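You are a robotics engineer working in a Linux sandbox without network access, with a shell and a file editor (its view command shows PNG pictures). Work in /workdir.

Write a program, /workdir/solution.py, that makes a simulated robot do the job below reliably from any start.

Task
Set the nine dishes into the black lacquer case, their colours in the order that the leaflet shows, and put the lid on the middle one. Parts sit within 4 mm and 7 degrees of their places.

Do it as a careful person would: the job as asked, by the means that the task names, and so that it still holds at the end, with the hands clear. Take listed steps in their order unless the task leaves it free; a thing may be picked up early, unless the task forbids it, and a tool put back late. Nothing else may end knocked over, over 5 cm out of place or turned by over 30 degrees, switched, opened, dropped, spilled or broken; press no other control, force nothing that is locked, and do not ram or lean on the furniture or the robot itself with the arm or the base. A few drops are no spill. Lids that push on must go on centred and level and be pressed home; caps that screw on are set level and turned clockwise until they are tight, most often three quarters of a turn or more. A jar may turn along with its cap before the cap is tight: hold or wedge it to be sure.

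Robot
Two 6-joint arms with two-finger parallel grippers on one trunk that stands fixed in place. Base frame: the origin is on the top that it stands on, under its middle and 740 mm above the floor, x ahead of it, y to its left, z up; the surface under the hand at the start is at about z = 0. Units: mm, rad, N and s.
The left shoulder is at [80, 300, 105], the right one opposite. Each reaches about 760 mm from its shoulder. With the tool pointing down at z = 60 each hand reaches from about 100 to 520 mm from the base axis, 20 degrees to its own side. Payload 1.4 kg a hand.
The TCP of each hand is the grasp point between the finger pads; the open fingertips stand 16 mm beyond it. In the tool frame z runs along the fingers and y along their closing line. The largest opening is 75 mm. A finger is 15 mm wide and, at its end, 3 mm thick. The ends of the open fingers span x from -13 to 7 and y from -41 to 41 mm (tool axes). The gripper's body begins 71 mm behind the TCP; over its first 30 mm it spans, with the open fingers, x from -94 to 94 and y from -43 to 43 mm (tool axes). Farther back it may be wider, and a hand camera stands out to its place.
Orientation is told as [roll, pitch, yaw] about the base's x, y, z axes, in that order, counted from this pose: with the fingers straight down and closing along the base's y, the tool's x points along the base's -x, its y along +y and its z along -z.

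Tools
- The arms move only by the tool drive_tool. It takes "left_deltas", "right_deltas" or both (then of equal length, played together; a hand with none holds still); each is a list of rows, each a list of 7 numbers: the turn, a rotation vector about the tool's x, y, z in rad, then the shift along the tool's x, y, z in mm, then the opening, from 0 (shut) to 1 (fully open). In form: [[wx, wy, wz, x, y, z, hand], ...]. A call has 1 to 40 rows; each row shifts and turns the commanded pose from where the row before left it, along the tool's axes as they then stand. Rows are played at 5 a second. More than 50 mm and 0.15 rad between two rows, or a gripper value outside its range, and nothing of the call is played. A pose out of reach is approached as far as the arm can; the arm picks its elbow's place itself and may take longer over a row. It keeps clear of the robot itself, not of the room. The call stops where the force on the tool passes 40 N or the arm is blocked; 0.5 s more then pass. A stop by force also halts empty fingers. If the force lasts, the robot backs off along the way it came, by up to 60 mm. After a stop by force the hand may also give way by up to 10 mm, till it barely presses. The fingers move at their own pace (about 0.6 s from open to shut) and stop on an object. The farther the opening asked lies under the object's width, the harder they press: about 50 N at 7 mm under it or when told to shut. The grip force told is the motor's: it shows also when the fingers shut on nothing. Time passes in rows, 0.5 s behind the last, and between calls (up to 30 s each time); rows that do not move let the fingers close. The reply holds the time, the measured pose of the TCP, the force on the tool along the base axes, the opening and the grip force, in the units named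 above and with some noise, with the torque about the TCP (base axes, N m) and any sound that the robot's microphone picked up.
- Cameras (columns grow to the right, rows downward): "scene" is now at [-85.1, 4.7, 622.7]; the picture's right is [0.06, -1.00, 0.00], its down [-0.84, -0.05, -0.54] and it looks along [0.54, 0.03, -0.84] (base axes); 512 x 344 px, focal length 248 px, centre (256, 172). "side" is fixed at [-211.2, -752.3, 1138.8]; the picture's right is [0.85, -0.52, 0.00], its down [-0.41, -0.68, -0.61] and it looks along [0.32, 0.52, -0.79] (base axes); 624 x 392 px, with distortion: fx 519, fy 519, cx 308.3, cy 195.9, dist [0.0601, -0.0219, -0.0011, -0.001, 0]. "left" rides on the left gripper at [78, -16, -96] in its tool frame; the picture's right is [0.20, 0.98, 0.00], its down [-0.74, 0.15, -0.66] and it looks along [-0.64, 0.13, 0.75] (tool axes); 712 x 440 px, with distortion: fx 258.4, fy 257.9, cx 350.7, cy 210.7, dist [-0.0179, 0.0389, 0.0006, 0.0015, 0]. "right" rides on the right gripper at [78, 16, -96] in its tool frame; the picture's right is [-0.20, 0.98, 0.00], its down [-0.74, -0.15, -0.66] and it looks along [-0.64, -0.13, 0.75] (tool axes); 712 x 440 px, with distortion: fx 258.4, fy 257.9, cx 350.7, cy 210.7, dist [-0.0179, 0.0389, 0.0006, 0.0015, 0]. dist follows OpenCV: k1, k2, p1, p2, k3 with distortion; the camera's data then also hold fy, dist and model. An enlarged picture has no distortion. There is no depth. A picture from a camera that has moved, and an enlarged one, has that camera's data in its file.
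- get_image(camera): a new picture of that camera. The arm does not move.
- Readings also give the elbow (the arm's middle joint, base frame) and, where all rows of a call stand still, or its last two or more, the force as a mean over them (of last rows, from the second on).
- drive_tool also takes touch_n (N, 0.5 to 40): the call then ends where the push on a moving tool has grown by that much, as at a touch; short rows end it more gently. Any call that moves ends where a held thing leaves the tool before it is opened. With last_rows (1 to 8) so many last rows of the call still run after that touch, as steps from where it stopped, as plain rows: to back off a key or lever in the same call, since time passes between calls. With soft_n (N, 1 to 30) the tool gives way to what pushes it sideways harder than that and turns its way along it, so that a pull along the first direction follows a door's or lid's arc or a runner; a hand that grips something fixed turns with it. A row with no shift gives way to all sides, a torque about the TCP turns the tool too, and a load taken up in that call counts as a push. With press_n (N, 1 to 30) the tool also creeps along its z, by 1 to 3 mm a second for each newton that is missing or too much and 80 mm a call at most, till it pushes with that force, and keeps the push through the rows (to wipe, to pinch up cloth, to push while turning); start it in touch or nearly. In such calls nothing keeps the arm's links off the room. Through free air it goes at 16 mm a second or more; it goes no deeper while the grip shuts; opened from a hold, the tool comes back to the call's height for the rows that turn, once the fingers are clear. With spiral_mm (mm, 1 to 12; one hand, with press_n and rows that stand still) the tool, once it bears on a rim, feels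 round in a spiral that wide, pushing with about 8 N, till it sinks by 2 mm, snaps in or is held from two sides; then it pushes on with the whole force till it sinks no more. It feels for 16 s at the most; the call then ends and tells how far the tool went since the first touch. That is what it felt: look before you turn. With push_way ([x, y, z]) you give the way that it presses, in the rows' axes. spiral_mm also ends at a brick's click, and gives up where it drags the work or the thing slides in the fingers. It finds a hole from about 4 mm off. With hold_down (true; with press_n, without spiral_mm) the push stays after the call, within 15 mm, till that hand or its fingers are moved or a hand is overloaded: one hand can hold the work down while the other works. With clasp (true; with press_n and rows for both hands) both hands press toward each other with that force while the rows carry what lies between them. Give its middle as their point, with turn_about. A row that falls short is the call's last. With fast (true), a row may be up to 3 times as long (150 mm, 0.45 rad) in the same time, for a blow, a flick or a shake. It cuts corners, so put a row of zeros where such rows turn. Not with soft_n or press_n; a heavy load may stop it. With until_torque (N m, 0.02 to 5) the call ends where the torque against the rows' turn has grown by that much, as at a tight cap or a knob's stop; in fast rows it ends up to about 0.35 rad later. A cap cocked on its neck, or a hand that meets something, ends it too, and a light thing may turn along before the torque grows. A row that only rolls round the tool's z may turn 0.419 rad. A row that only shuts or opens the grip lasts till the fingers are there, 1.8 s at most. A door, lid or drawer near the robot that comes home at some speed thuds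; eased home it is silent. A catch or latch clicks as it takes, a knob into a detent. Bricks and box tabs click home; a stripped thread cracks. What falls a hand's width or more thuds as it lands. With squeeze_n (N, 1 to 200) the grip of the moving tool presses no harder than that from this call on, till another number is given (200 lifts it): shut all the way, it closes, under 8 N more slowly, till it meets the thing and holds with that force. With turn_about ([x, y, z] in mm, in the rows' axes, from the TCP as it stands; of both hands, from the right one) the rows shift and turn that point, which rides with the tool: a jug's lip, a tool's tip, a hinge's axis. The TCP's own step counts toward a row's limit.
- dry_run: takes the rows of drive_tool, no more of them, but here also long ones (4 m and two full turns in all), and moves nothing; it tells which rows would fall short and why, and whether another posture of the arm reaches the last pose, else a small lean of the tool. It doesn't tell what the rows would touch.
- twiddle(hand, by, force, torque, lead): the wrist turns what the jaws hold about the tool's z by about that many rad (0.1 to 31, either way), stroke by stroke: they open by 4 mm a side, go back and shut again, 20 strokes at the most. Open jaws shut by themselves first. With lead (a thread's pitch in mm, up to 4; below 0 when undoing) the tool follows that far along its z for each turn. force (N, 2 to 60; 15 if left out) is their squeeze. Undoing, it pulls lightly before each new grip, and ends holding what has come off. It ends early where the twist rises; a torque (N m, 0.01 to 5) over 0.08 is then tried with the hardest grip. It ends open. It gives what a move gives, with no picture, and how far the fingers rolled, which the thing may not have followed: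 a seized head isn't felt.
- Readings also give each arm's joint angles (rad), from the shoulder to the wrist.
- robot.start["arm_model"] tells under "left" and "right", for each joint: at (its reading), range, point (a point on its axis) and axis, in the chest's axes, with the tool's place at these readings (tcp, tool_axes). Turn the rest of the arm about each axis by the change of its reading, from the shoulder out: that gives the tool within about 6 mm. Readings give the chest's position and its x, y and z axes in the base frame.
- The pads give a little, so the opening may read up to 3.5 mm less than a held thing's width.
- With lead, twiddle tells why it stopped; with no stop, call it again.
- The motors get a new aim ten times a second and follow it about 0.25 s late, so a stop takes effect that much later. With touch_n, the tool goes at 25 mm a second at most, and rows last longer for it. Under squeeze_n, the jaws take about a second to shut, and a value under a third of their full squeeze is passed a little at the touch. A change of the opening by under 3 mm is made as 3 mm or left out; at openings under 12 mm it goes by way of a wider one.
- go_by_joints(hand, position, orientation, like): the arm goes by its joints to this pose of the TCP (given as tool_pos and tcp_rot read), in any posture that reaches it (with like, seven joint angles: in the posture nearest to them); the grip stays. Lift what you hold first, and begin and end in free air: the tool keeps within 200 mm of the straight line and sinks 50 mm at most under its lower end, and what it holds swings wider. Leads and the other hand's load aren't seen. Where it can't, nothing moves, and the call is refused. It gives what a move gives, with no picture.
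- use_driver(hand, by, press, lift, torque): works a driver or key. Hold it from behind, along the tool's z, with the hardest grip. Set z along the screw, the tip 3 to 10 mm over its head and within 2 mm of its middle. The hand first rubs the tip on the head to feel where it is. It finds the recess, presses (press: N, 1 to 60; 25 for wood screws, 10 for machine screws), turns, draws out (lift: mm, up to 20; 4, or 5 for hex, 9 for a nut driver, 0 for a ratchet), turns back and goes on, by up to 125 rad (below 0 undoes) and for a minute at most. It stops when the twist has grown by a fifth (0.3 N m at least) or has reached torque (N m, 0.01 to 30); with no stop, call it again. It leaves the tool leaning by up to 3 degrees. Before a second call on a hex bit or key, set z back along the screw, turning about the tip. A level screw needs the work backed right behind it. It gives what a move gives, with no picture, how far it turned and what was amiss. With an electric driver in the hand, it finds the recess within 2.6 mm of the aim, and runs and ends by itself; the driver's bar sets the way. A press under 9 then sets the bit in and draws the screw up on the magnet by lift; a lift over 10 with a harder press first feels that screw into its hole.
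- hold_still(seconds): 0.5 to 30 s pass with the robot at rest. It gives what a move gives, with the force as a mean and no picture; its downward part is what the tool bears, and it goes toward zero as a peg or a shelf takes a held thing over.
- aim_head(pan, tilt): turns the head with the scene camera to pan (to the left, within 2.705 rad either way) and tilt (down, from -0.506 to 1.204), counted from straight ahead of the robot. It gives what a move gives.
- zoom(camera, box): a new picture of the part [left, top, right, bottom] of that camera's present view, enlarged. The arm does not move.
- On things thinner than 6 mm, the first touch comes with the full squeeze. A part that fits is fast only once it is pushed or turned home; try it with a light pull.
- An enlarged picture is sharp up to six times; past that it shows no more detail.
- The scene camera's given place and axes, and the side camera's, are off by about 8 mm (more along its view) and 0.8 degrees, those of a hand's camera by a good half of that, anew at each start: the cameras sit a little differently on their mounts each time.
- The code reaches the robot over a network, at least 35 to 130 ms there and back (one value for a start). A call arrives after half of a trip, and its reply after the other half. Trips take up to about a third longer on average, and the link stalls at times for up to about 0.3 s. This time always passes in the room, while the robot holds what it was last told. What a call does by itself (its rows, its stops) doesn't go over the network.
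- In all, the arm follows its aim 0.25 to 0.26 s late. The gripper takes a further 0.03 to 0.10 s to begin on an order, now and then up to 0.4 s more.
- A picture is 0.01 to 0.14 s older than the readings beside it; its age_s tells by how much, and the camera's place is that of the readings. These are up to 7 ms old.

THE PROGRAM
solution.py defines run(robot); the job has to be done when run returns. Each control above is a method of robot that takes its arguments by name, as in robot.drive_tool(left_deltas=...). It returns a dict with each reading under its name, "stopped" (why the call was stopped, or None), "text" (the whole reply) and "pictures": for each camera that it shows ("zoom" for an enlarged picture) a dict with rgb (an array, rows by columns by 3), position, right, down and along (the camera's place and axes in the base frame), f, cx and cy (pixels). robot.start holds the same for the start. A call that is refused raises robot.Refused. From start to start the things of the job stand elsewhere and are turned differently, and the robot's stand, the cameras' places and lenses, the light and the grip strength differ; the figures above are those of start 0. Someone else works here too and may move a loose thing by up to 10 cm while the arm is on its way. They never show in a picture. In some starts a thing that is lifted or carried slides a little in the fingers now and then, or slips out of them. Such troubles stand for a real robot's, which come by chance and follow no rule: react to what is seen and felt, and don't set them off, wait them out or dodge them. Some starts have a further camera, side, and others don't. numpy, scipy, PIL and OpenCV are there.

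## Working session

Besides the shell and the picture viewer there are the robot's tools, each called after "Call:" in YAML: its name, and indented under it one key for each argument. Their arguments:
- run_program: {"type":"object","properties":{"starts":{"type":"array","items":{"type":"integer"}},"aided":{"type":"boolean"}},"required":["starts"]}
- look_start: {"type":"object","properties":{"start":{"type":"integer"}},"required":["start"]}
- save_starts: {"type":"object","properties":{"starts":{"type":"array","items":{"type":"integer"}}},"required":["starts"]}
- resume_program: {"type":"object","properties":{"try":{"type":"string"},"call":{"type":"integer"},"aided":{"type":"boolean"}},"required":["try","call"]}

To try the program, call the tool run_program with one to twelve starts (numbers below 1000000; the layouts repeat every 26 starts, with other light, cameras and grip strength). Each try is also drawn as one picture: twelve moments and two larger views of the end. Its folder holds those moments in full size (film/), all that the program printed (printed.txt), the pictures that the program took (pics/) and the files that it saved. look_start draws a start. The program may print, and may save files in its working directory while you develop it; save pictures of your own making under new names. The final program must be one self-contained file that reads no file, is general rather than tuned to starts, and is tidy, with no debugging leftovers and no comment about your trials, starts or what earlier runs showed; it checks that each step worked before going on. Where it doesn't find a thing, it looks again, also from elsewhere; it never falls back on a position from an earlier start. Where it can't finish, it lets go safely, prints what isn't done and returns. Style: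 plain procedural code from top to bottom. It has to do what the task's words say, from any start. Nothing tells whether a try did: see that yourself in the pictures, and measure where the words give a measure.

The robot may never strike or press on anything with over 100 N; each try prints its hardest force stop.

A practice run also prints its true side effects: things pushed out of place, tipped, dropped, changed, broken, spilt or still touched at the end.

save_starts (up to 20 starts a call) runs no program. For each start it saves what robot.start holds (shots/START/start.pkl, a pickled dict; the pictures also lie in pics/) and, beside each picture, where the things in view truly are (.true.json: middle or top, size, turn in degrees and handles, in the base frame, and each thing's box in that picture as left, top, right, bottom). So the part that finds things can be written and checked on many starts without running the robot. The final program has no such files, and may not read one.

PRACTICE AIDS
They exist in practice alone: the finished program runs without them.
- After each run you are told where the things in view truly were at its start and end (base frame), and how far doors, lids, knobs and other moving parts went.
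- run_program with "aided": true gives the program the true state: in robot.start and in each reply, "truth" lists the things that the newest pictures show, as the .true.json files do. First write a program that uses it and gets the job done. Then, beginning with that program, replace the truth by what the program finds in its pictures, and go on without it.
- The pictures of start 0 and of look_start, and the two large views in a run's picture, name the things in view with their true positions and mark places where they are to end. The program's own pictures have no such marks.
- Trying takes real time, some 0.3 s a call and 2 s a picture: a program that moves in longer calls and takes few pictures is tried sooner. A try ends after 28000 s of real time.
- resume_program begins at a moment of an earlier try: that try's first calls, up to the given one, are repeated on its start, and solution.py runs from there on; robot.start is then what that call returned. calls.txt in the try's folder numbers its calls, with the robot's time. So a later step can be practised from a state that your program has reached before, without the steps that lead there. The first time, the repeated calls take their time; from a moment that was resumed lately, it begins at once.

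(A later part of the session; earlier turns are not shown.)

```bash
cd /workdir && cat src/d_kin.py src/e_motion.py src/f_search.py
```

```text
# ---------------------------------------------------------------- the arms' geometry

JOINTS = [0, 1, 3, 4, 5, 6]
LEAST_BEND = 0.25
DOWN = np.diag([-1.0, 1.0, -1.0])


def chain_of(start, side):
    """An arm's joints as lines of the base frame, and its tool's pose, at one set of readings.

    The elbow's range is cut short so that the arm is never quite stretched.
    """
    model = start["arm_model"][side]
    chest = np.array(start["chest position"], float)
    axes = unit(np.array(model["axis"], float)[JOINTS])
    points = np.array(model["point"], float)[JOINTS] + chest
    twists = np.zeros((6, 4, 4))
    twists[:, :3, :3] = np.cross(np.eye(3), axes[:, None])
    twists[:, :3, 3] = np.cross(points, axes)
    tool_axes = Rotation.from_matrix(np.array(model["tool_axes"]).T).as_matrix()
    at, ranges = np.array(model["at"])[JOINTS], np.array(model["range"])[JOINTS]
    upper_arm, forearm = unit(np.diff(points[1:4], axis=0))
    ranges[2, 0] = at[2] - np.arccos(upper_arm @ forearm) + LEAST_BEND
    return {"at": at, "range": ranges, "axes": axes, "points": points, "twists": twists,
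            "tool": frame(np.array(model["tcp"]) + chest, tool_axes)}


def links_at(chain, joints):
    """How far each link has moved at these joint angles, which may come as a stack."""
    moved, links = np.eye(4), []
    for twist, angle in zip(chain["twists"], np.moveaxis(joints - chain["at"], -1, 0)[..., None, None]):
        moved = moved @ (np.eye(4) + np.sin(angle) * twist + (1 - np.cos(angle)) * (twist @ twist))
        links.append(moved)
    return np.stack(links, -3)


def tool_at(chain, joints):
    return links_at(chain, joints)[..., -1, :, :] @ chain["tool"]


def jacobian_at(chain, joints):
    """The tool's pose, and its shift and turn in the base frame for a turn of each joint."""
    links = links_at(chain, joints)
    tool = links[..., -1, :, :] @ chain["tool"]
    axes = (links[..., :3, :3] @ chain["axes"][..., None])[..., 0]
    points = (links[..., :3, :3] @ chain["points"][..., None])[..., 0] + links[..., :3, 3]
    columns = np.concatenate([np.cross(axes, tool[..., None, :3, 3] - points), axes], -1)
    return tool, np.swapaxes(columns, -1, -2)


def joints_for(chain, poses):
    """The joint angles that put the tool at each pose; not numbers where it is out of reach."""
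    wrist = poses[..., :3, 3] - 44 * poses[..., :3, 0] - 166 * poses[..., :3, 2] - chain["points"][0]
    bearing = np.arctan2(wrist[..., 1], wrist[..., 0])
    yaw = np.arctan2(-poses[..., 0, 1], poses[..., 1, 1])
    joints = np.zeros(bearing.shape + (6,)) + [0, 0.7, 1.4, 1.0, np.pi / 2, 0]
    joints[..., 0] = bearing * np.sign(chain["axes"][0, 2])
    joints[..., 5] = wrapped(yaw - bearing) * np.sign(chain["axes"][5, 2])
    lever = np.array([1, 1, 1, 200, 200, 200])
    for _ in range(16):
        tool, jacobian = jacobian_at(chain, joints)
        twist = np.cross(tool[..., :3, :3], poses[..., :3, :3], axis=-2).sum(-1) / 2
        miss = np.concatenate([poses[..., :3, 3] - tool[..., :3, 3], twist], -1) * lever
        if np.abs(miss).max() < 0.01:
            break
        rows = np.swapaxes(jacobian, -1, -2) * lever
        step = np.linalg.solve(rows @ np.swapaxes(rows, -1, -2) + 20 * np.eye(6), rows @ miss[..., None])[..., 0]
        joints += step / np.maximum(1, np.abs(step).max(-1, keepdims=True) / 0.4)
    return np.where(np.abs(miss).max(-1, keepdims=True) < 0.1, joints, np.nan)


def leeway(chain, joints):
    """How far the joints stay from the ends of their ranges."""
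    room = np.minimum(joints - chain["range"][:, 0], chain["range"][:, 1] - joints).min(-1)
    return np.nan_to_num(room, nan=-1.0)


def within_range(chain, joints):
    return np.clip(joints, chain["range"][:, 0] + 0.005, chain["range"][:, 1] - 0.005)


def pointing_down(place, yaw, tilt=0.0):
    """A tool pose with the fingers down; a tilt leans the hand towards its camera."""
    return frame(place, turn([0, 0, yaw]) @ DOWN @ turn([0, -tilt, 0]))


def read_pose(reply, side):
    return frame(reply[side + "_tool_pos"], Rotation.from_euler("xyz", reply[side + "_tcp_rot"]).as_matrix() @ DOWN)


# ---------------------------------------------------------------- moving the arms

FRICTION = np.array([0.005, 0.017, 0.009, 0.010, 0.011, 0.007])
INNER_RADIUS, CARRY_HEIGHT = 260.0, 72.0
HAND_CORNERS = np.array([[x, y, z] for x in (-94, -47, 0, 47, 94) for y in (-43, 43) for z in (-71, -101)]
                        + [[105, y, z] for y in (-40, 40) for z in (-85, -125)]
                        + [[x, y, -200] for x in (-50, 80) for y in (-45, 45)], float)


def arm_of(robot, side):
    """All that is kept about an arm. Its errors are six joint offsets and a shift of its foot."""
    chain, pose = chain_of(robot.start, side), read_pose(robot.start, side)
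    joints = joints_for(chain, pose)
    return {"robot": robot, "side": side, "chain": chain, "joints": joints, "aim": joints, "sent": pose,
            "lead": np.array([-FRICTION, FRICTION]), "hand": 1.0, "opening": robot.start[side + "_opening"],
            "errors": np.zeros(9), "doubt": np.diag(np.r_[0.02, 0.02, 0.02, 0.04, 0.04, 0.05, 7, 7, 2] ** 2),
            "mount": inverse(pose) @ view_of(robot.start["pictures"][side])["pose"], "adrift": False,
            "held": None, "hold": None, "grip": None, "obstacles": []}


def tool_of(arm, joints=None, errors=None):
    """Where the tool truly is at these readings, as far as the arm's errors are known."""
    errors = arm["errors"] if errors is None else errors
    return frame(errors[6:]) @ tool_at(arm["chain"], (arm["joints"] if joints is None else joints) + errors[:6])


def readings_for(arm, poses):
    return joints_for(arm["chain"], frame(-arm["errors"][6:]) @ poses) - arm["errors"][:6]


def learn_errors(arm, seen, known):
    """Refine the arm's errors from a thing that its camera has seen at another pose than is known."""
    in_tool = inverse(tool_of(arm)) @ seen
    effect = np.array([step_between(seen, tool_of(arm, errors=arm["errors"] + change) @ in_tool)
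                       for change in 1e-4 * np.eye(9)]).T / 1e-4
    miss = step_between(seen, known)
    spread = effect @ arm["doubt"] @ effect.T + np.diag(np.r_[2.5, 2.5, 2.5, 0.02, 0.02, 0.015] ** 2)
    if miss @ np.linalg.solve(spread, miss) < 30:
        gain = arm["doubt"] @ effect.T @ np.linalg.inv(spread)
        arm["errors"] = arm["errors"] + gain @ miss
        arm["doubt"] = arm["doubt"] - gain @ effect @ arm["doubt"]
    return tool_of(arm) @ in_tool


def clearance(arm, tools):
    """How far the hand keeps from the tall things round it, at each of these tool poses."""
    corners = HAND_CORNERS @ np.swapaxes(tools[..., :3, :3], -1, -2) + tools[..., None, :3, 3]
    gaps = [(corners @ planes[:, :3].T + planes[:, 3]).max(-1).min(-1) for planes in arm["obstacles"]]
    return np.min(gaps + [np.full(tools.shape[:-2], 100.0)], 0)


def take_readings(arm, reply):
    arm["joints"] = joints_for(arm["chain"], read_pose(reply, arm["side"]))
    arm["opening"] = reply[arm["side"] + "_opening"]


def rows_through(arm, poses):
    """The rows that lead from the commanded pose through these."""
    steps = [step_between(before, after) for before, after in zip([arm["sent"], *poses], poses)]
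    return [[*step[3:].tolist(), *step[:3].tolist(), arm["hand"]] for step in steps]


def send(arm, aims, **options):
    """Drive through these joint aims; tells whether all of them were played in full."""
    poses = [arm["sent"]]
    for pose in tool_at(arm["chain"], np.array(aims)):
        before, step = poses[-1], step_between(poses[-1], pose)
        count = int(max(np.linalg.norm(step[:3]) / 48, np.linalg.norm(step[3:]) / 0.145)) + 1
        poses += [nudged(before, step * (index + 1) / count) for index in range(count)]
    rows = rows_through(arm, poses[1:])
    arm["aim"], arm["sent"] = aims[-1], poses[-1]
    for first in range(0, len(rows), 40):
        reply = arm["robot"].drive_tool(**{arm["side"] + "_deltas": rows[first:first + 40]}, **options)
        take_readings(arm, reply)
        if reply["stopped"] or "out of reach" in reply["text"]:
            arm["aim"], arm["sent"], arm["adrift"] = arm["joints"], read_pose(reply, arm["side"]), True
            if not reply["stopped"]:
                regain_aim(arm)
            return False
    return True


def regain_aim(arm):
    """After a stop the commanded pose is not known; a small move by the joints sets it anew."""
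    pose = tool_at(arm["chain"], arm["joints"])
    angles = Rotation.from_matrix(pose[:3, :3] @ DOWN).as_euler("xyz")
    try:
        reply = arm["robot"].go_by_joints(hand=arm["side"], position=pose[:3, 3].tolist(), orientation=angles.tolist(),
                                          like=np.insert(arm["joints"], 2, 0).tolist())
    except arm["robot"].Refused:
        return
    arm["aim"], arm["sent"], arm["adrift"] = arm["joints"], pose, bool(reply["stopped"])
    take_readings(arm, reply)


def follow(arm, path, free=True):
    """Take the joints along a path. Each is aimed ahead by the lead that its friction asks for."""
    aims, aim, last, way = [], arm["aim"], arm["joints"], np.zeros(6, int)
    moved = np.zeros(6, bool)
    for joints in path:
        moving = np.abs(joints - last) > 0.0015
        way = np.where(moving, joints > last, way)
        last = np.where(moving, joints, last)
        moved |= moving
        aim = np.where(moved, joints + arm["lead"][way, np.arange(6)], aim)
        aims.append(within_range(arm["chain"], aim))
    played = send(arm, aims)
    if played and free:
        arm["lead"][way, np.arange(6)] += 0.4 * moved * np.clip(path[-1] - arm["joints"], -0.008, 0.008)
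    return played


def eased(length, pace):
    """The shares of a way at which its rows end, with a soft start and stop."""
    count = int(1.5 * length / pace) + 2
    share = np.arange(1, count + 1) / count
    return share * share * (3 - 2 * share)


def glide(arm, goal, pace=8.0, free=True):
    """Move the tool along a straight line, by at most pace mm a row."""
    start = tool_of(arm)
    step = step_between(start, goal)
    shares = eased(max(np.linalg.norm(step[:3]), 200 * np.linalg.norm(step[3:])), pace)
    path = readings_for(arm, np.array([nudged(start, step * share) for share in shares]))
    return leeway(arm["chain"], path).min() > -0.02 and follow(arm, path, free)


def towards_foot(arm, tool):
    return unit((arm["chain"]["points"][0] - tool[:3, 3]) * [1, 1, 0])


def headroom(arm):
    """How far the fingers, or what they hold, are above the height at which they pass over the dishes."""
    tool = tool_of(arm)
    return ((tool @ inverse(arm["grip"]))[2, 3] if arm["held"] else tool[2, 3] - 24) - CARRY_HEIGHT


def lift_clear(arm):
    """Raise the hand to where it passes over the dishes; tells whether it is there. A stretched arm has to draw it in."""
    for share, inward in ((1, 0), (0.6, 0), (1, 12), (1, 30)):
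        if headroom(arm) < -10:
            tool = tool_of(arm)
            glide(arm, frame(inward * towards_foot(arm, tool) - share * headroom(arm) * UP) @ tool, 10.0)
    return headroom(arm) >= -10


def way_across(arm, start, goal, shares, bulge):
    """Tool poses from start to goal: straight but for a bulge, round the arm's foot and within the wrist's range."""
    foot = arm["chain"]["points"][0, :2]
    ends = np.array([start[:2, 3], goal[:2, 3]]) - foot
    bearings, radii = np.arctan2(ends[:, 1], ends[:, 0]), np.linalg.norm(ends, axis=1)
    yaws = bearings + wrapped(np.array([yaw_of(pose[:3, :3] @ DOWN) for pose in (start, goal)]) - bearings)
    first, last = (turn([0, 0, -yaw]) @ pose[:3, :3] for yaw, pose in zip(yaws, (start, goal)))
    lean = turn_of(last @ first.T)
    poses = []
    for share in shares:
        bearing, radius, roll, height = (a + (b - a) * share for a, b in
                                         (bearings, radii, yaws - bearings, (start[2, 3], goal[2, 3])))
        sweep = bearings[1] - bearings[0] + 1e-9
        chord = radii.prod() * np.sin(sweep) / (radii[0] * np.sin(sweep * share) + radii[1] * np.sin(sweep * (1 - share)))
        radius = max(min(radius, chord), min(radius, INNER_RADIUS)) if abs(sweep) < 3 else radius
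        radius += bulge * np.sin(np.pi * share)
        place = np.r_[foot + radius * np.array([np.cos(bearing), np.sin(bearing)]), height]
        poses.append(frame(place, turn([0, 0, bearing + roll]) @ turn(lean * share) @ first))
    return np.array(poses)


def best_way(arm, start, goal):
    """The room that the best way across leaves to the tall things and to the joints' ends, and that way's bulge."""
    ways = []
    for bulge in (0, -30, 30, -70, 70):
        poses = way_across(arm, start, goal, np.linspace(0, 1, 17), bulge)
        room = min(clearance(arm, poses).min(), 500 * (leeway(arm["chain"], readings_for(arm, poses)).min() + 0.04), 20)
        ways.append((room - abs(bulge) / 30, bulge))
    return max(ways)


def swing(arm, goal):
    """Raise the tool and move it across to another raised pose; tells whether it got there."""
    if not lift_clear(arm):
        return False
    start = tool_of(arm)
    bulge = best_way(arm, start, goal)[1]
    rough = way_across(arm, start, goal, np.linspace(0, 1, 13), bulge)
    steps = np.array([step_between(a, b) for a, b in zip(rough, rough[1:])])
    length = 12 * max(np.linalg.norm(steps[:, :3], axis=1).max(), 300 * np.linalg.norm(steps[:, 3:], axis=1).max())
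    path = readings_for(arm, way_across(arm, start, goal, eased(length, 24.0 if arm["held"] else 34.0), bulge))
    return leeway(arm["chain"], path).min() > -0.05 and follow(arm, path)


def can_reach(arm, tool):
    """Whether a dry run finds the way across and down to a tool pose free, also a little nearer to the arm's foot."""
    low = frame(7 * towards_foot(arm, tool) - 4 * UP) @ tool
    start, high = tool_of(arm), raised(low, 70)
    way = way_across(arm, start, high, np.linspace(0.1, 1, 10), best_way(arm, start, high)[1])
    path = readings_for(arm, np.r_[way, [low]])
    if np.isnan(path).any():
        return False
    rows = rows_through(arm, tool_at(arm["chain"], within_range(arm["chain"], path)))
    return "fall short" not in arm["robot"].dry_run(**{arm["side"] + "_deltas": rows})["text"]


def set_fingers(arm, opening, squeeze=None):
    arm["hand"] = float(np.clip(opening / 75, 0, 1))
    send(arm, [arm["aim"]] * 5, **({"squeeze_n": squeeze} if squeeze else {}))


def aside(arm, bearing, radius, tilt):
    """A raised tool pose at a distance from the arm's foot; the bearing counts from ahead to the arm's own side."""
    bearing *= 1 if arm["side"] == "left" else -1
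    place = arm["chain"]["points"][0] * [1, 1, 0] + [radius * np.cos(bearing), radius * np.sin(bearing), 135]
    return pointing_down(place, bearing, tilt)


def park(arm):
    """Take the empty hand out of the way and out of the scene camera's sight."""
    goal = aside(arm, 1.9, 350, 0.3)
    if np.linalg.norm(tool_of(arm)[:3, 3] - goal[:3, 3]) > 40:
        lift_clear(arm)
        arm["hand"] = 1.0
        swing(arm, goal)
    if arm["adrift"]:
        regain_aim(arm)
# ---------------------------------------------------------------- finding things anywhere in a picture

PLAN_STEP, PLAN_REACH = 1.25, 300.0
FOOD_HEIGHT = 22.0


def plan_of(view, centre, height):
    """The picture as seen from straight above on a level plane: slopes along x and y, and lacquer nearby."""
    steps = np.arange(-PLAN_REACH, PLAN_REACH, PLAN_STEP)
    points = np.stack(np.meshgrid(centre[0] + steps, centre[1] + steps, [height], indexing="ij"), -1)[:, :, 0]
    pixels = project(view, points)
    tone = sample(view["tone"], pixels)
    smooth = cv2.GaussianBlur(tone, (0, 0), 0.7) * np.where(in_picture(view, pixels), 1, np.nan).astype(np.float32)[..., None]
    return *np.nan_to_num(np.gradient(smooth, axis=(0, 1))), maximum_filter(likeness(tone), 3)


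def edge_map(plan, direction, band, light):
    """Where the plan shows an edge that faces in this direction, on a grid of half its fineness."""
    along_x, along_y, lacquer = plan
    across = along_x * np.float32(np.cos(direction)) + along_y * np.float32(np.sin(direction))
    lengthwise = along_y * np.float32(np.cos(direction)) - along_x * np.float32(np.sin(direction))
    steep = light * across.sum(2) if light else np.abs(across).sum(2)
    steep = np.maximum(steep - 1.5 * np.abs(lengthwise).sum(2), 0)
    answer = steep / (steep + 14) * (lacquer if band else 1)
    return cv2.blur(cv2.dilate(answer.astype(np.float32), np.ones((4, 4))), (3, 3))[::2, ::2]


def likely_poses(view, shape, centre, period, count):
    """The upright poses round a centre, at its height, in which a shape's level edges fit best."""
    edges = shape["edges"]
    middles = (edges["a"] + edges["b"]) / 2
    level = np.flatnonzero((edges["face"][:, 2] > 0.9) & (edges["weight"] > 0.5))
    plans = {height: plan_of(view, centre, centre[2] + height) for height in np.unique(middles[level, 2].round())}
    yaws, size, margin = np.arange(0, period - 0.01, EIGHTH / 6), round(PLAN_REACH / PLAN_STEP), 50
    maps, scores = {}, np.zeros((len(yaws), size, size), np.float32)
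    for score, yaw in zip(scores, yaws):
        shifts = margin + np.round(carry(upright([0, 0, 0], yaw), middles) / (2 * PLAN_STEP)).astype(int)
        for piece in level:
            across, light = edges["across"][piece], edges["light"][piece]
            sector = round((np.arctan2(across[1], across[0]) + yaw) / (EIGHTH / 3)) % (24 if light else 12)
            key = (middles[piece, 2].round(), sector, edges["width"][piece] > 0, light)
            if key not in maps:
                maps[key] = np.pad(edge_map(plans[key[0]], sector * EIGHTH / 3, *key[2:]), margin)
            score += maps[key][shifts[piece, 0]:, shifts[piece, 1]:][:size, :size] / len(level)
    peaks = np.argwhere((scores == maximum_filter(scores, (min(7, len(yaws)), 13, 13), mode="wrap")) & (scores > 0.15))
    peaks = peaks[np.argsort(-scores[tuple(peaks.T)])[:count]]
    return [upright(centre + np.r_[2 * PLAN_STEP * peak[1:] - PLAN_REACH, 0], yaws[peak[0]]) for peak in peaks]


def slid_to(view, pose, height):
    """The pose, slid along the line of sight to a height; a far thing's size tells its distance poorly."""
    ray = pose[:3, 3] - view["pose"][:3, 3]
    return frame(ray * (height - pose[2, 3]) / ray[2]) @ pose


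def tint_of(rgb):
    """A colour as redness, yellowness and lightness."""
    r, g, b = np.log(np.asarray(rgb) + 12)
    return np.array([r - g, 0.7 * (g - b), (0.4 * r + 0.5 * g + 0.1 * b) / 2])


def food_tint(view, kind, pose):
    """The colour of what shows inside a dish, or of the lid's top."""
    inside = {"ring": inset(DISH_OUTLINE, 7), "bowl": octagon(28), "lid": octagon(38)}[kind]
    grid = np.stack(np.meshgrid(*[np.arange(-40, 41, 2.0)] * 2, [0]), -1).reshape(-1, 3)
    rim = SHAPES[kind]["hull"][:, 2].max()
    food = grid + UP * min(rim, FOOD_HEIGHT)
    eye = carry(inverse(pose), view["pose"][:3, 3])
    opening = food + (eye - food) * (rim - food[0, 2]) / (eye[2] - food[0, 2])
    shows = ~hidden(view["pose"][:3, 3], carry(pose, food), view["blocks"]) & in_picture(view, project(view, carry(pose, food)))
    for a, _, out in sides_of(at_height(inside, 0)):
        shows &= ((food - a) @ out < 0) & ((opening - a) @ out < 2)
    if shows.sum() < 12:
        return None
    return tint_of(np.median(sample(view["rgb"], project(view, carry(pose, food[shows])))[:, None].reshape(-1, 3), 0))


def page_at(x, y, yaw):
    return upright([x, y, 6], yaw - np.pi / 2) @ frame(axes=turn([PAGE_SLOPE, 0, 0]))


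def find_page(view):
    """The pose of the leaflet's page, a pale rectangle that leans back; None if it does not show."""
    edges = SHAPES["page"]["edges"]
    points = (edges["a"] + edges["b"])[:, None] / 2 + edges["across"][:, None] * [[9], [-9]]
    places = np.stack(np.meshgrid(np.arange(300, 700, 10.0), np.arange(-400, 401, 10.0), [0]), -1).reshape(-1, 1, 1, 3)
    guesses = []
    for yaw in np.arange(-0.5, 0.51, 0.05):
        pale = sample(view["tone"][..., 2], project(view, carry(page_at(0, 0, yaw), points) + places))
        contrast = np.clip(pale[..., 0] - pale[..., 1], -20, 30).mean(1)
        guesses.append((contrast.max(), *places[contrast.argmax(), 0, 0, :2], yaw))
    pose, quality, _ = locate(view, SHAPES["page"], page_at(*max(guesses)[1:]), spread_of(7, 0.02))
    return pose if quality > 0.7 else None


def figure_on(view, page):
    """The middle and the half width of the last large figure on the page, which shows the case from above."""
    across, along = np.meshgrid(np.arange(-200, 200.0), np.arange(4, 92.0))
    pale = sample(view["tone"][..., 2], project(view, carry(page, np.stack([across, along, 0 * across], -1))))
    ink = cv2.morphologyEx(np.uint8(pale < 0.85 * np.percentile(pale, 70)), cv2.MORPH_CLOSE, np.ones((3, 3)))
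    outlines = cv2.findContours(ink, cv2.RETR_LIST, cv2.CHAIN_APPROX_SIMPLE)[0]
    solid = np.zeros_like(ink)
    for outline in outlines:
        if cv2.contourArea(outline) < 500:
            cv2.fillPoly(solid, [outline], 1)
    solid = cv2.morphologyEx(solid | ink, cv2.MORPH_OPEN, cv2.getStructuringElement(cv2.MORPH_ELLIPSE, (21, 21)))
    _, _, stats, middles = cv2.connectedComponentsWithStats(solid)
    figures = [(x - 200, y + 4, np.sqrt(area / 3.31)) for (x, y), area in zip(middles[1:], stats[1:, 4]) if 2000 < area < 8000]
    return max(figures, default=None)


def figure_tints(view, page, figure):
    """The colours of the figure's eight fields, from the near one round to the right."""
    patch = np.stack(np.meshgrid(np.linspace(-16, 16, 21), np.linspace(-17, 15, 21), [0]), -1).reshape(-1, 3)
    fields = np.array([carry(place_of(index), patch) * [1, 1, 0] for index in range(8)]) * figure[2] / CASE_RADIUS
    colours = sample(view["rgb"], project(view, carry(page, fields + [*figure[:2], 0])))
    return np.array([tint_of(colour) for colour in np.percentile(colours, 75, axis=1)])
```

```bash
cd /workdir && cat src/g_plan.py src/h_handling.py
```

```text
# ---------------------------------------------------------------- choosing an arm and a grip

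TILT_WORTH = {0.0: 0.02, 0.15: 0.1, 0.3: 0.08, 0.45: 0.04}


def holds_at(y, top, depth, width, opening, cant=0.0, cost=0.0):
    """The ways to hold a part with the fingers closing along its y axis and their tips at a depth under its top.

    Each has the tool's pose in the part's frame as its grip. The cant lays the pads flat on a tapered wall.
    """
    holds = []
    for tilt, worth in TILT_WORTH.items():
        for yaw in (0, np.pi):
            tool = frame(axes=turn([cant, 0, 0])) @ pointing_down([0, 0, 0], yaw, tilt)
            tips = [-np.cos(yaw) * depth * (0.29 - 0.8 * np.tan(tilt)), y, top - depth + 6 * np.sin(tilt)]
            holds.append({"grip": frame(tips - 16 * tool[:3, 2]) @ tool, "worth": worth - cost, "width": width,
                          "opening": opening, "hover": depth + 11})
    return holds


# A ring dish is held across its ends or, where the arm has no room for that, by the wall of one end.
HOLDS = {"ring": holds_at(0, DISH_HEIGHT, 19, 56.5, 75) + holds_at(27, DISH_HEIGHT, 10, 2.6, 20, -0.06, 0.12)
                 + holds_at(-27, DISH_HEIGHT, 10, 2.6, 20, 0.06, 0.12),
         "bowl": holds_at(BOWL_RADIUS - BOWL_WALL / 2, BOWL_HEIGHT, 8.5, 2.6, 20, -0.04),
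         "lid": holds_at(0, LID_HEIGHT, 15, 16, 45)}


def place_of(index):
    """Where a part belongs in the case: the ring from the near side round to the right, the bowl, the lid."""
    if index < 8:
        return upright([0, 0, CASE_FLOOR], index * EIGHTH) @ frame([0, -RING_RADIUS, 0])
    return frame([0, 0, CASE_FLOOR + (BOWL_HEIGHT - LID_PLUG) * (index == 9)])


def twins(kind, pose):
    """All the poses in which a thing looks and fits the same."""
    return np.array([pose @ upright([0, 0, 0], index * EIGHTH) for index in range(1 if kind == "ring" else 8)])


def carried(pose):
    """A part's pose, raised to where it passes over the others."""
    return raised(pose, max(CARRY_HEIGHT - pose[2, 3], 28))


def crowding(arm, tools):
    """By how much the gripper's body or its camera comes nearer to the arm's own foot than is safe."""
    body, camera = (np.linalg.norm((tools @ part)[..., :2, 3] - arm["chain"]["points"][0, :2], axis=-1)
                    for part in (frame([-44, 0, -120]), arm["mount"]))
    return np.maximum(np.maximum(170 - body, 120 - camera), 0)


def comfort(arm, kind, poses):
    """For each pose of a part and each hold, how well the arm can take or set it there; -1 if it cannot."""
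    low = poses[:, None] @ np.array([hold["grip"] for hold in HOLDS[kind]])
    high = low.copy()
    high[..., 2, 3] += np.maximum(CARRY_HEIGHT - poses[:, None, 2, 3], 30)
    tools = np.array([low, high])
    room = np.minimum(leeway(arm["chain"], readings_for(arm, tools)) - 0.07, (clearance(arm, tools) - 12) / 150).min(0)
    worth = np.minimum(room, 0.2) + 0.01 * room + [hold["worth"] for hold in HOLDS[kind]] - crowding(arm, low) / 200
    return np.where(room > 0, worth, -1)


def best_move(world, part, starts, goals, room=8):
    """The best arm and hold to carry a part from one of its start poses to one of the goals, or None."""
    moves, kind = [], part["kind"]
    for arm in world["arms"]:
        here, there = comfort(arm, kind, starts), comfort(arm, kind, goals)
        for index, worth in enumerate(np.minimum(here.max(0), there.max(0))):
            if worth > -0.2:
                moves.append({"merit": worth - 0.1 * part["failed"].count((arm["side"], index)),
                              "arm": arm, "index": index, "hold": HOLDS[kind][index],
                              "start": starts[here[:, index].argmax()], "goal": goals[there[:, index].argmax()]})
    for move in sorted(moves, key=lambda move: -move["merit"]):
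        arm, grip, ends = move["arm"], move["hold"]["grip"], (move["start"], move["goal"])
        if (best_way(arm, *(carried(end) @ grip for end in ends))[0] > room
                and all(can_reach(arm, end @ grip) for end in ends)):
            return move
    return None


def poses_on(spot):
    return np.array([upright(spot, yaw) for yaw in np.arange(16) * EIGHTH / 2])


def relay_move(world, part, goals, spots):
    """A move to a free spot from which the part can be taken anew and brought to its goal, or None."""
    kind = part["kind"]
    onward = [comfort(arm, kind, goals).max(0) for arm in world["arms"]]
    for spot in spots:
        poses = poses_on(spot)
        worth = np.max([np.minimum(comfort(arm, kind, poses), later).max(1) for arm, later in zip(world["arms"], onward)], 0)
        if worth.max() > 0.15 and all(np.linalg.norm(spot - used) > 40 for used in part["relays"]):
            move = best_move(world, part, twins(kind, part["pose"]), poses[worth > 0.15])
            if move and best_move(world, part, twins(kind, move["goal"]), goals, 16):
                return move
    return None


# ---------------------------------------------------------------- looking with a hand's camera

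def calibrate_camera(arm):
    """Find how the hand's camera truly sits from where the fingers show in its picture."""
    picture = arm["robot"].get_image(camera=arm["side"])["pictures"][arm["side"]]
    view = view_of(picture, arm["mount"])
    pose, quality, _ = locate(view, fingers_shape(arm["opening"]), np.eye(4), spread_of(4.5, 0.007))
    if quality > 0.7:
        arm["mount"] = inverse(pose) @ arm["mount"]
    return quality > 0.7


def hand_view(arm):
    picture = arm["robot"].get_image(camera=arm["side"])["pictures"][arm["side"]]
    tool = tool_of(arm)
    view = view_of(picture, tool @ arm["mount"])
    view["blocks"] = [planes_of(carry(tool, solid)) for solid in fingers_shape(arm["opening"])["solids"]]
    return view


def behind(view, shape, pose):
    """The view with one more thing that may hide others."""
    return view | {"blocks": view["blocks"] + blocks_at(shape, pose)}


def sight(view, shape, prior, spreads):
    """A thing's pose in a view, sought ever wider round the prior; None where it does not show."""
    for spread in spreads:
        pose, quality, _ = locate(view, shape, prior, spread)
        if quality > 0.47 + 0.014 * spread[0]:
            return pose
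    return None


def filled_case(world, without=None):
    """The case with all that sits in it, as one shape."""
    return joined([(SHAPES["case"], np.eye(4))] + [(SHAPES[part["kind"]], part["seat"]) for part in world["parts"]
                                                   if part["seat"] is not None and part is not without])


def looks_like(world, part, tint, margin):
    """Whether no other part of the same kind has a colour that is nearer to this one by the margin."""
    nearest = min(np.linalg.norm(tint - other["tint"]) for other in world["parts"] if other["kind"] == part["kind"])
    return np.linalg.norm(tint - part["tint"]) < nearest + margin


def grips_right(arm):
    """Whether the fingers stand as far apart as the held part is wide."""
    width = arm["hold"]["width"]
    return abs(arm["opening"] - width) < min(4, 0.7 * width)


def is_empty(arm):
    return arm["opening"] < 0.3 * arm["hold"]["width"]


def look_at_held(arm, view):
    """Measure anew how the part lies in the fingers, since it may slide; tells whether it is still there."""
    shape, tool = SHAPES[arm["held"]["kind"]], tool_of(arm)
    before = tool @ inverse(arm["grip"])
    near, far = (locate(view, shape, before, np.array(spread))
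                 for spread in ([1.5, 0.7, 1.5, 0.03, 0.03, 0.015], [6, 1, 6, 0.04, 0.15, 0.04]))
    pose, quality, _ = far if far[1] > near[1] + 0.15 or near[1] < 0.4 else near
    if quality < 0.35 or not grips_right(arm):
        return False
    arm["grip"] = inverse(pose) @ tool
    return True


def look_into_case(world, arm, case, spreads):
    """The case's pose as the hand's camera sees it past the held part; None if either is missing."""
    view = hand_view(arm)
    held = behind(view, SHAPES[arm["held"]["kind"]], tool_of(arm) @ inverse(arm["grip"]))
    case = sight(held, filled_case(world), case, spreads)
    if case is None or not look_at_held(arm, behind(view, filled_case(world), case)):
        return None
    return case


# ---------------------------------------------------------------- taking and placing

STAGES = {"ring": [(46, 2.6), (19, 2.2), (7, 1.5), (-2, 1.7)], "bowl": [(46, 2.6), (22, 2.4), (7, 1.3), (-2, 1.5)],
          "lid": [(13, 1.2), (-4, 2.0)]}
RIB_DODGE, SQUEEZE = 1.3, 45


def corner_miss(kind, pose, goal):
    """How far the corners of a part's foot stand sideways from where they should."""
    foot = SHAPES[kind]["hull"] * [1, 1, 0]
    return np.linalg.norm((carry(pose, foot) - carry(goal, foot))[:, :2], axis=1).max()


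def take(world, arm, part, pose, hold):
    """Grip a part and lift it; tells whether the hand holds it."""
    kind, shape, grip = part["kind"], SHAPES[part["kind"]], hold["grip"]
    arm["hand"], arm["hold"] = hold["opening"] / 75, hold
    if not swing(arm, raised(pose, max(CARRY_HEIGHT - 10 - pose[2, 3], 42)) @ grip):
        return False
    others, nearby = filled_case(world), inverse(pose) @ world["case"]
    view = behind(hand_view(arm), others, pose @ nearby)
    seen = sight(view, shape, pose, [spread_of(8, 0.06), spread_of(16, 0.12)])
    tint = None if seen is None else food_tint(view, kind, seen)
    if seen is None or (tint is not None and not looks_like(world, part, tint, 0.25)):
        return False
    pose = learn_errors(arm, seen, pose)
    for above, limit in ((hold["hover"], 3.0), (0, 2.0)):
        for _ in range(3):
            glide(arm, pose @ frame([0, 0, above]) @ grip)
            pose = sight(behind(hand_view(arm), others, pose @ nearby), shape, pose, [spread_of(3, 0.03), spread_of(8, 0.1)])
            if pose is None:
                return False
            miss = np.linalg.norm(step_between(pose @ frame([0, 0, above]) @ grip, tool_of(arm))[:3])
            if miss < limit:
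                break
        if miss > 2.5 * limit:
            return False
    set_fingers(arm, 0, SQUEEZE)
    arm["held"], arm["grip"] = part, inverse(pose) @ tool_of(arm)
    if not grips_right(arm):
        let_go(arm)
        return False
    return lift_clear(arm) and look_at_held(arm, hand_view(arm))


def let_go(arm):
    """Ease off, open the fingers and draw the hand up from the part."""
    part = arm["held"]
    part["pose"] = tool_of(arm) @ inverse(arm["grip"])
    send(arm, [arm["joints"] + arm["lead"].mean(0)] * 2)
    set_fingers(arm, max(arm["hold"]["width"] + 13, arm["opening"] + 8))
    arm["held"] = None
    glide(arm, raised(tool_of(arm), arm["hold"]["hover"] + 8))


def lower_onto(arm, pose):
    """Lower the held part towards a pose, step by step till something bears it; tells whether that came about."""
    for above in (48, 36, 24, 14, 6, 0, -6, -12, -18):
        if not glide(arm, raised(pose, above) @ arm["grip"], 5.0, False):
            return arm["adrift"] or above < 0
        if (tool_of(arm) @ inverse(arm["grip"]))[2, 3] > pose[2, 3] + above + 5 + max(above, 0) / 6:
            break
    return True


def set_down(arm, pose):
    """Stand the held part on a free spot of the table or of a board; tells whether it stands there."""
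    if not swing(arm, carried(pose) @ arm["grip"]):
        return False
    look_at_held(arm, hand_view(arm))
    if is_empty(arm) or not lower_onto(arm, pose):
        return False
    let_go(arm)
    return True


def set_in(world, arm, place):
    """Lower the held part into its place, lining it up on the way; gives the pose in the case where it is left, or None.

    A ring dish that comes down on a rib is raised and tried a little to the other side.
    """
    kind = arm["held"]["kind"]
    if not swing(arm, carried(world["case"] @ place) @ arm["grip"]):
        return None
    case = look_into_case(world, arm, world["case"], [spread_of(6, 0.03), spread_of(14, 0.07)])
    if case is None:
        return None
    case = learn_errors(arm, case, world["case"])
    stage, last, setbacks, side = 0, len(STAGES[kind]) - 1, 0, 0.0
    for attempt in range(24):
        above, limit = STAGES[kind][stage]
        aim = place @ frame([side, 0, 0])
        glide(arm, case @ raised(aim, above) @ arm["grip"], 5.0, stage < last)
        case = look_into_case(world, arm, case, [spread_of(1.5, 0.012), spread_of(5, 0.03)])
        if case is None:
            return None
        now = inverse(case) @ tool_of(arm) @ inverse(arm["grip"])
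        lined_up = min(corner_miss(kind, now, pose) for pose in (aim, place)) < limit * (1 + attempt / 20)
        height = now[2, 3] - place[2, 3]
        if stage == last and lined_up and height < 2 + attempt / 15:
            break
        if stage == last or height > above + 6:
            if kind == "ring" and height > 2:
                side = -np.copysign(RIB_DODGE, step_between(place, now)[0])
            setbacks += 1
            stage = max(stage - 1 - setbacks // 3 * 2, 0)
        elif lined_up:
            stage += 1
    else:
        return None
    let_go(arm)
    view = hand_view(arm)
    case = sight(behind(view, SHAPES[kind], case @ now), filled_case(world), case, [spread_of(2, 0.015), spread_of(5, 0.03)])
    if case is None:
        return now
    pose = sight(behind(view, filled_case(world), case), SHAPES[kind], case @ now, [spread_of(2, 0.03), spread_of(5, 0.1)])
    return now if pose is None else inverse(case) @ pose
```

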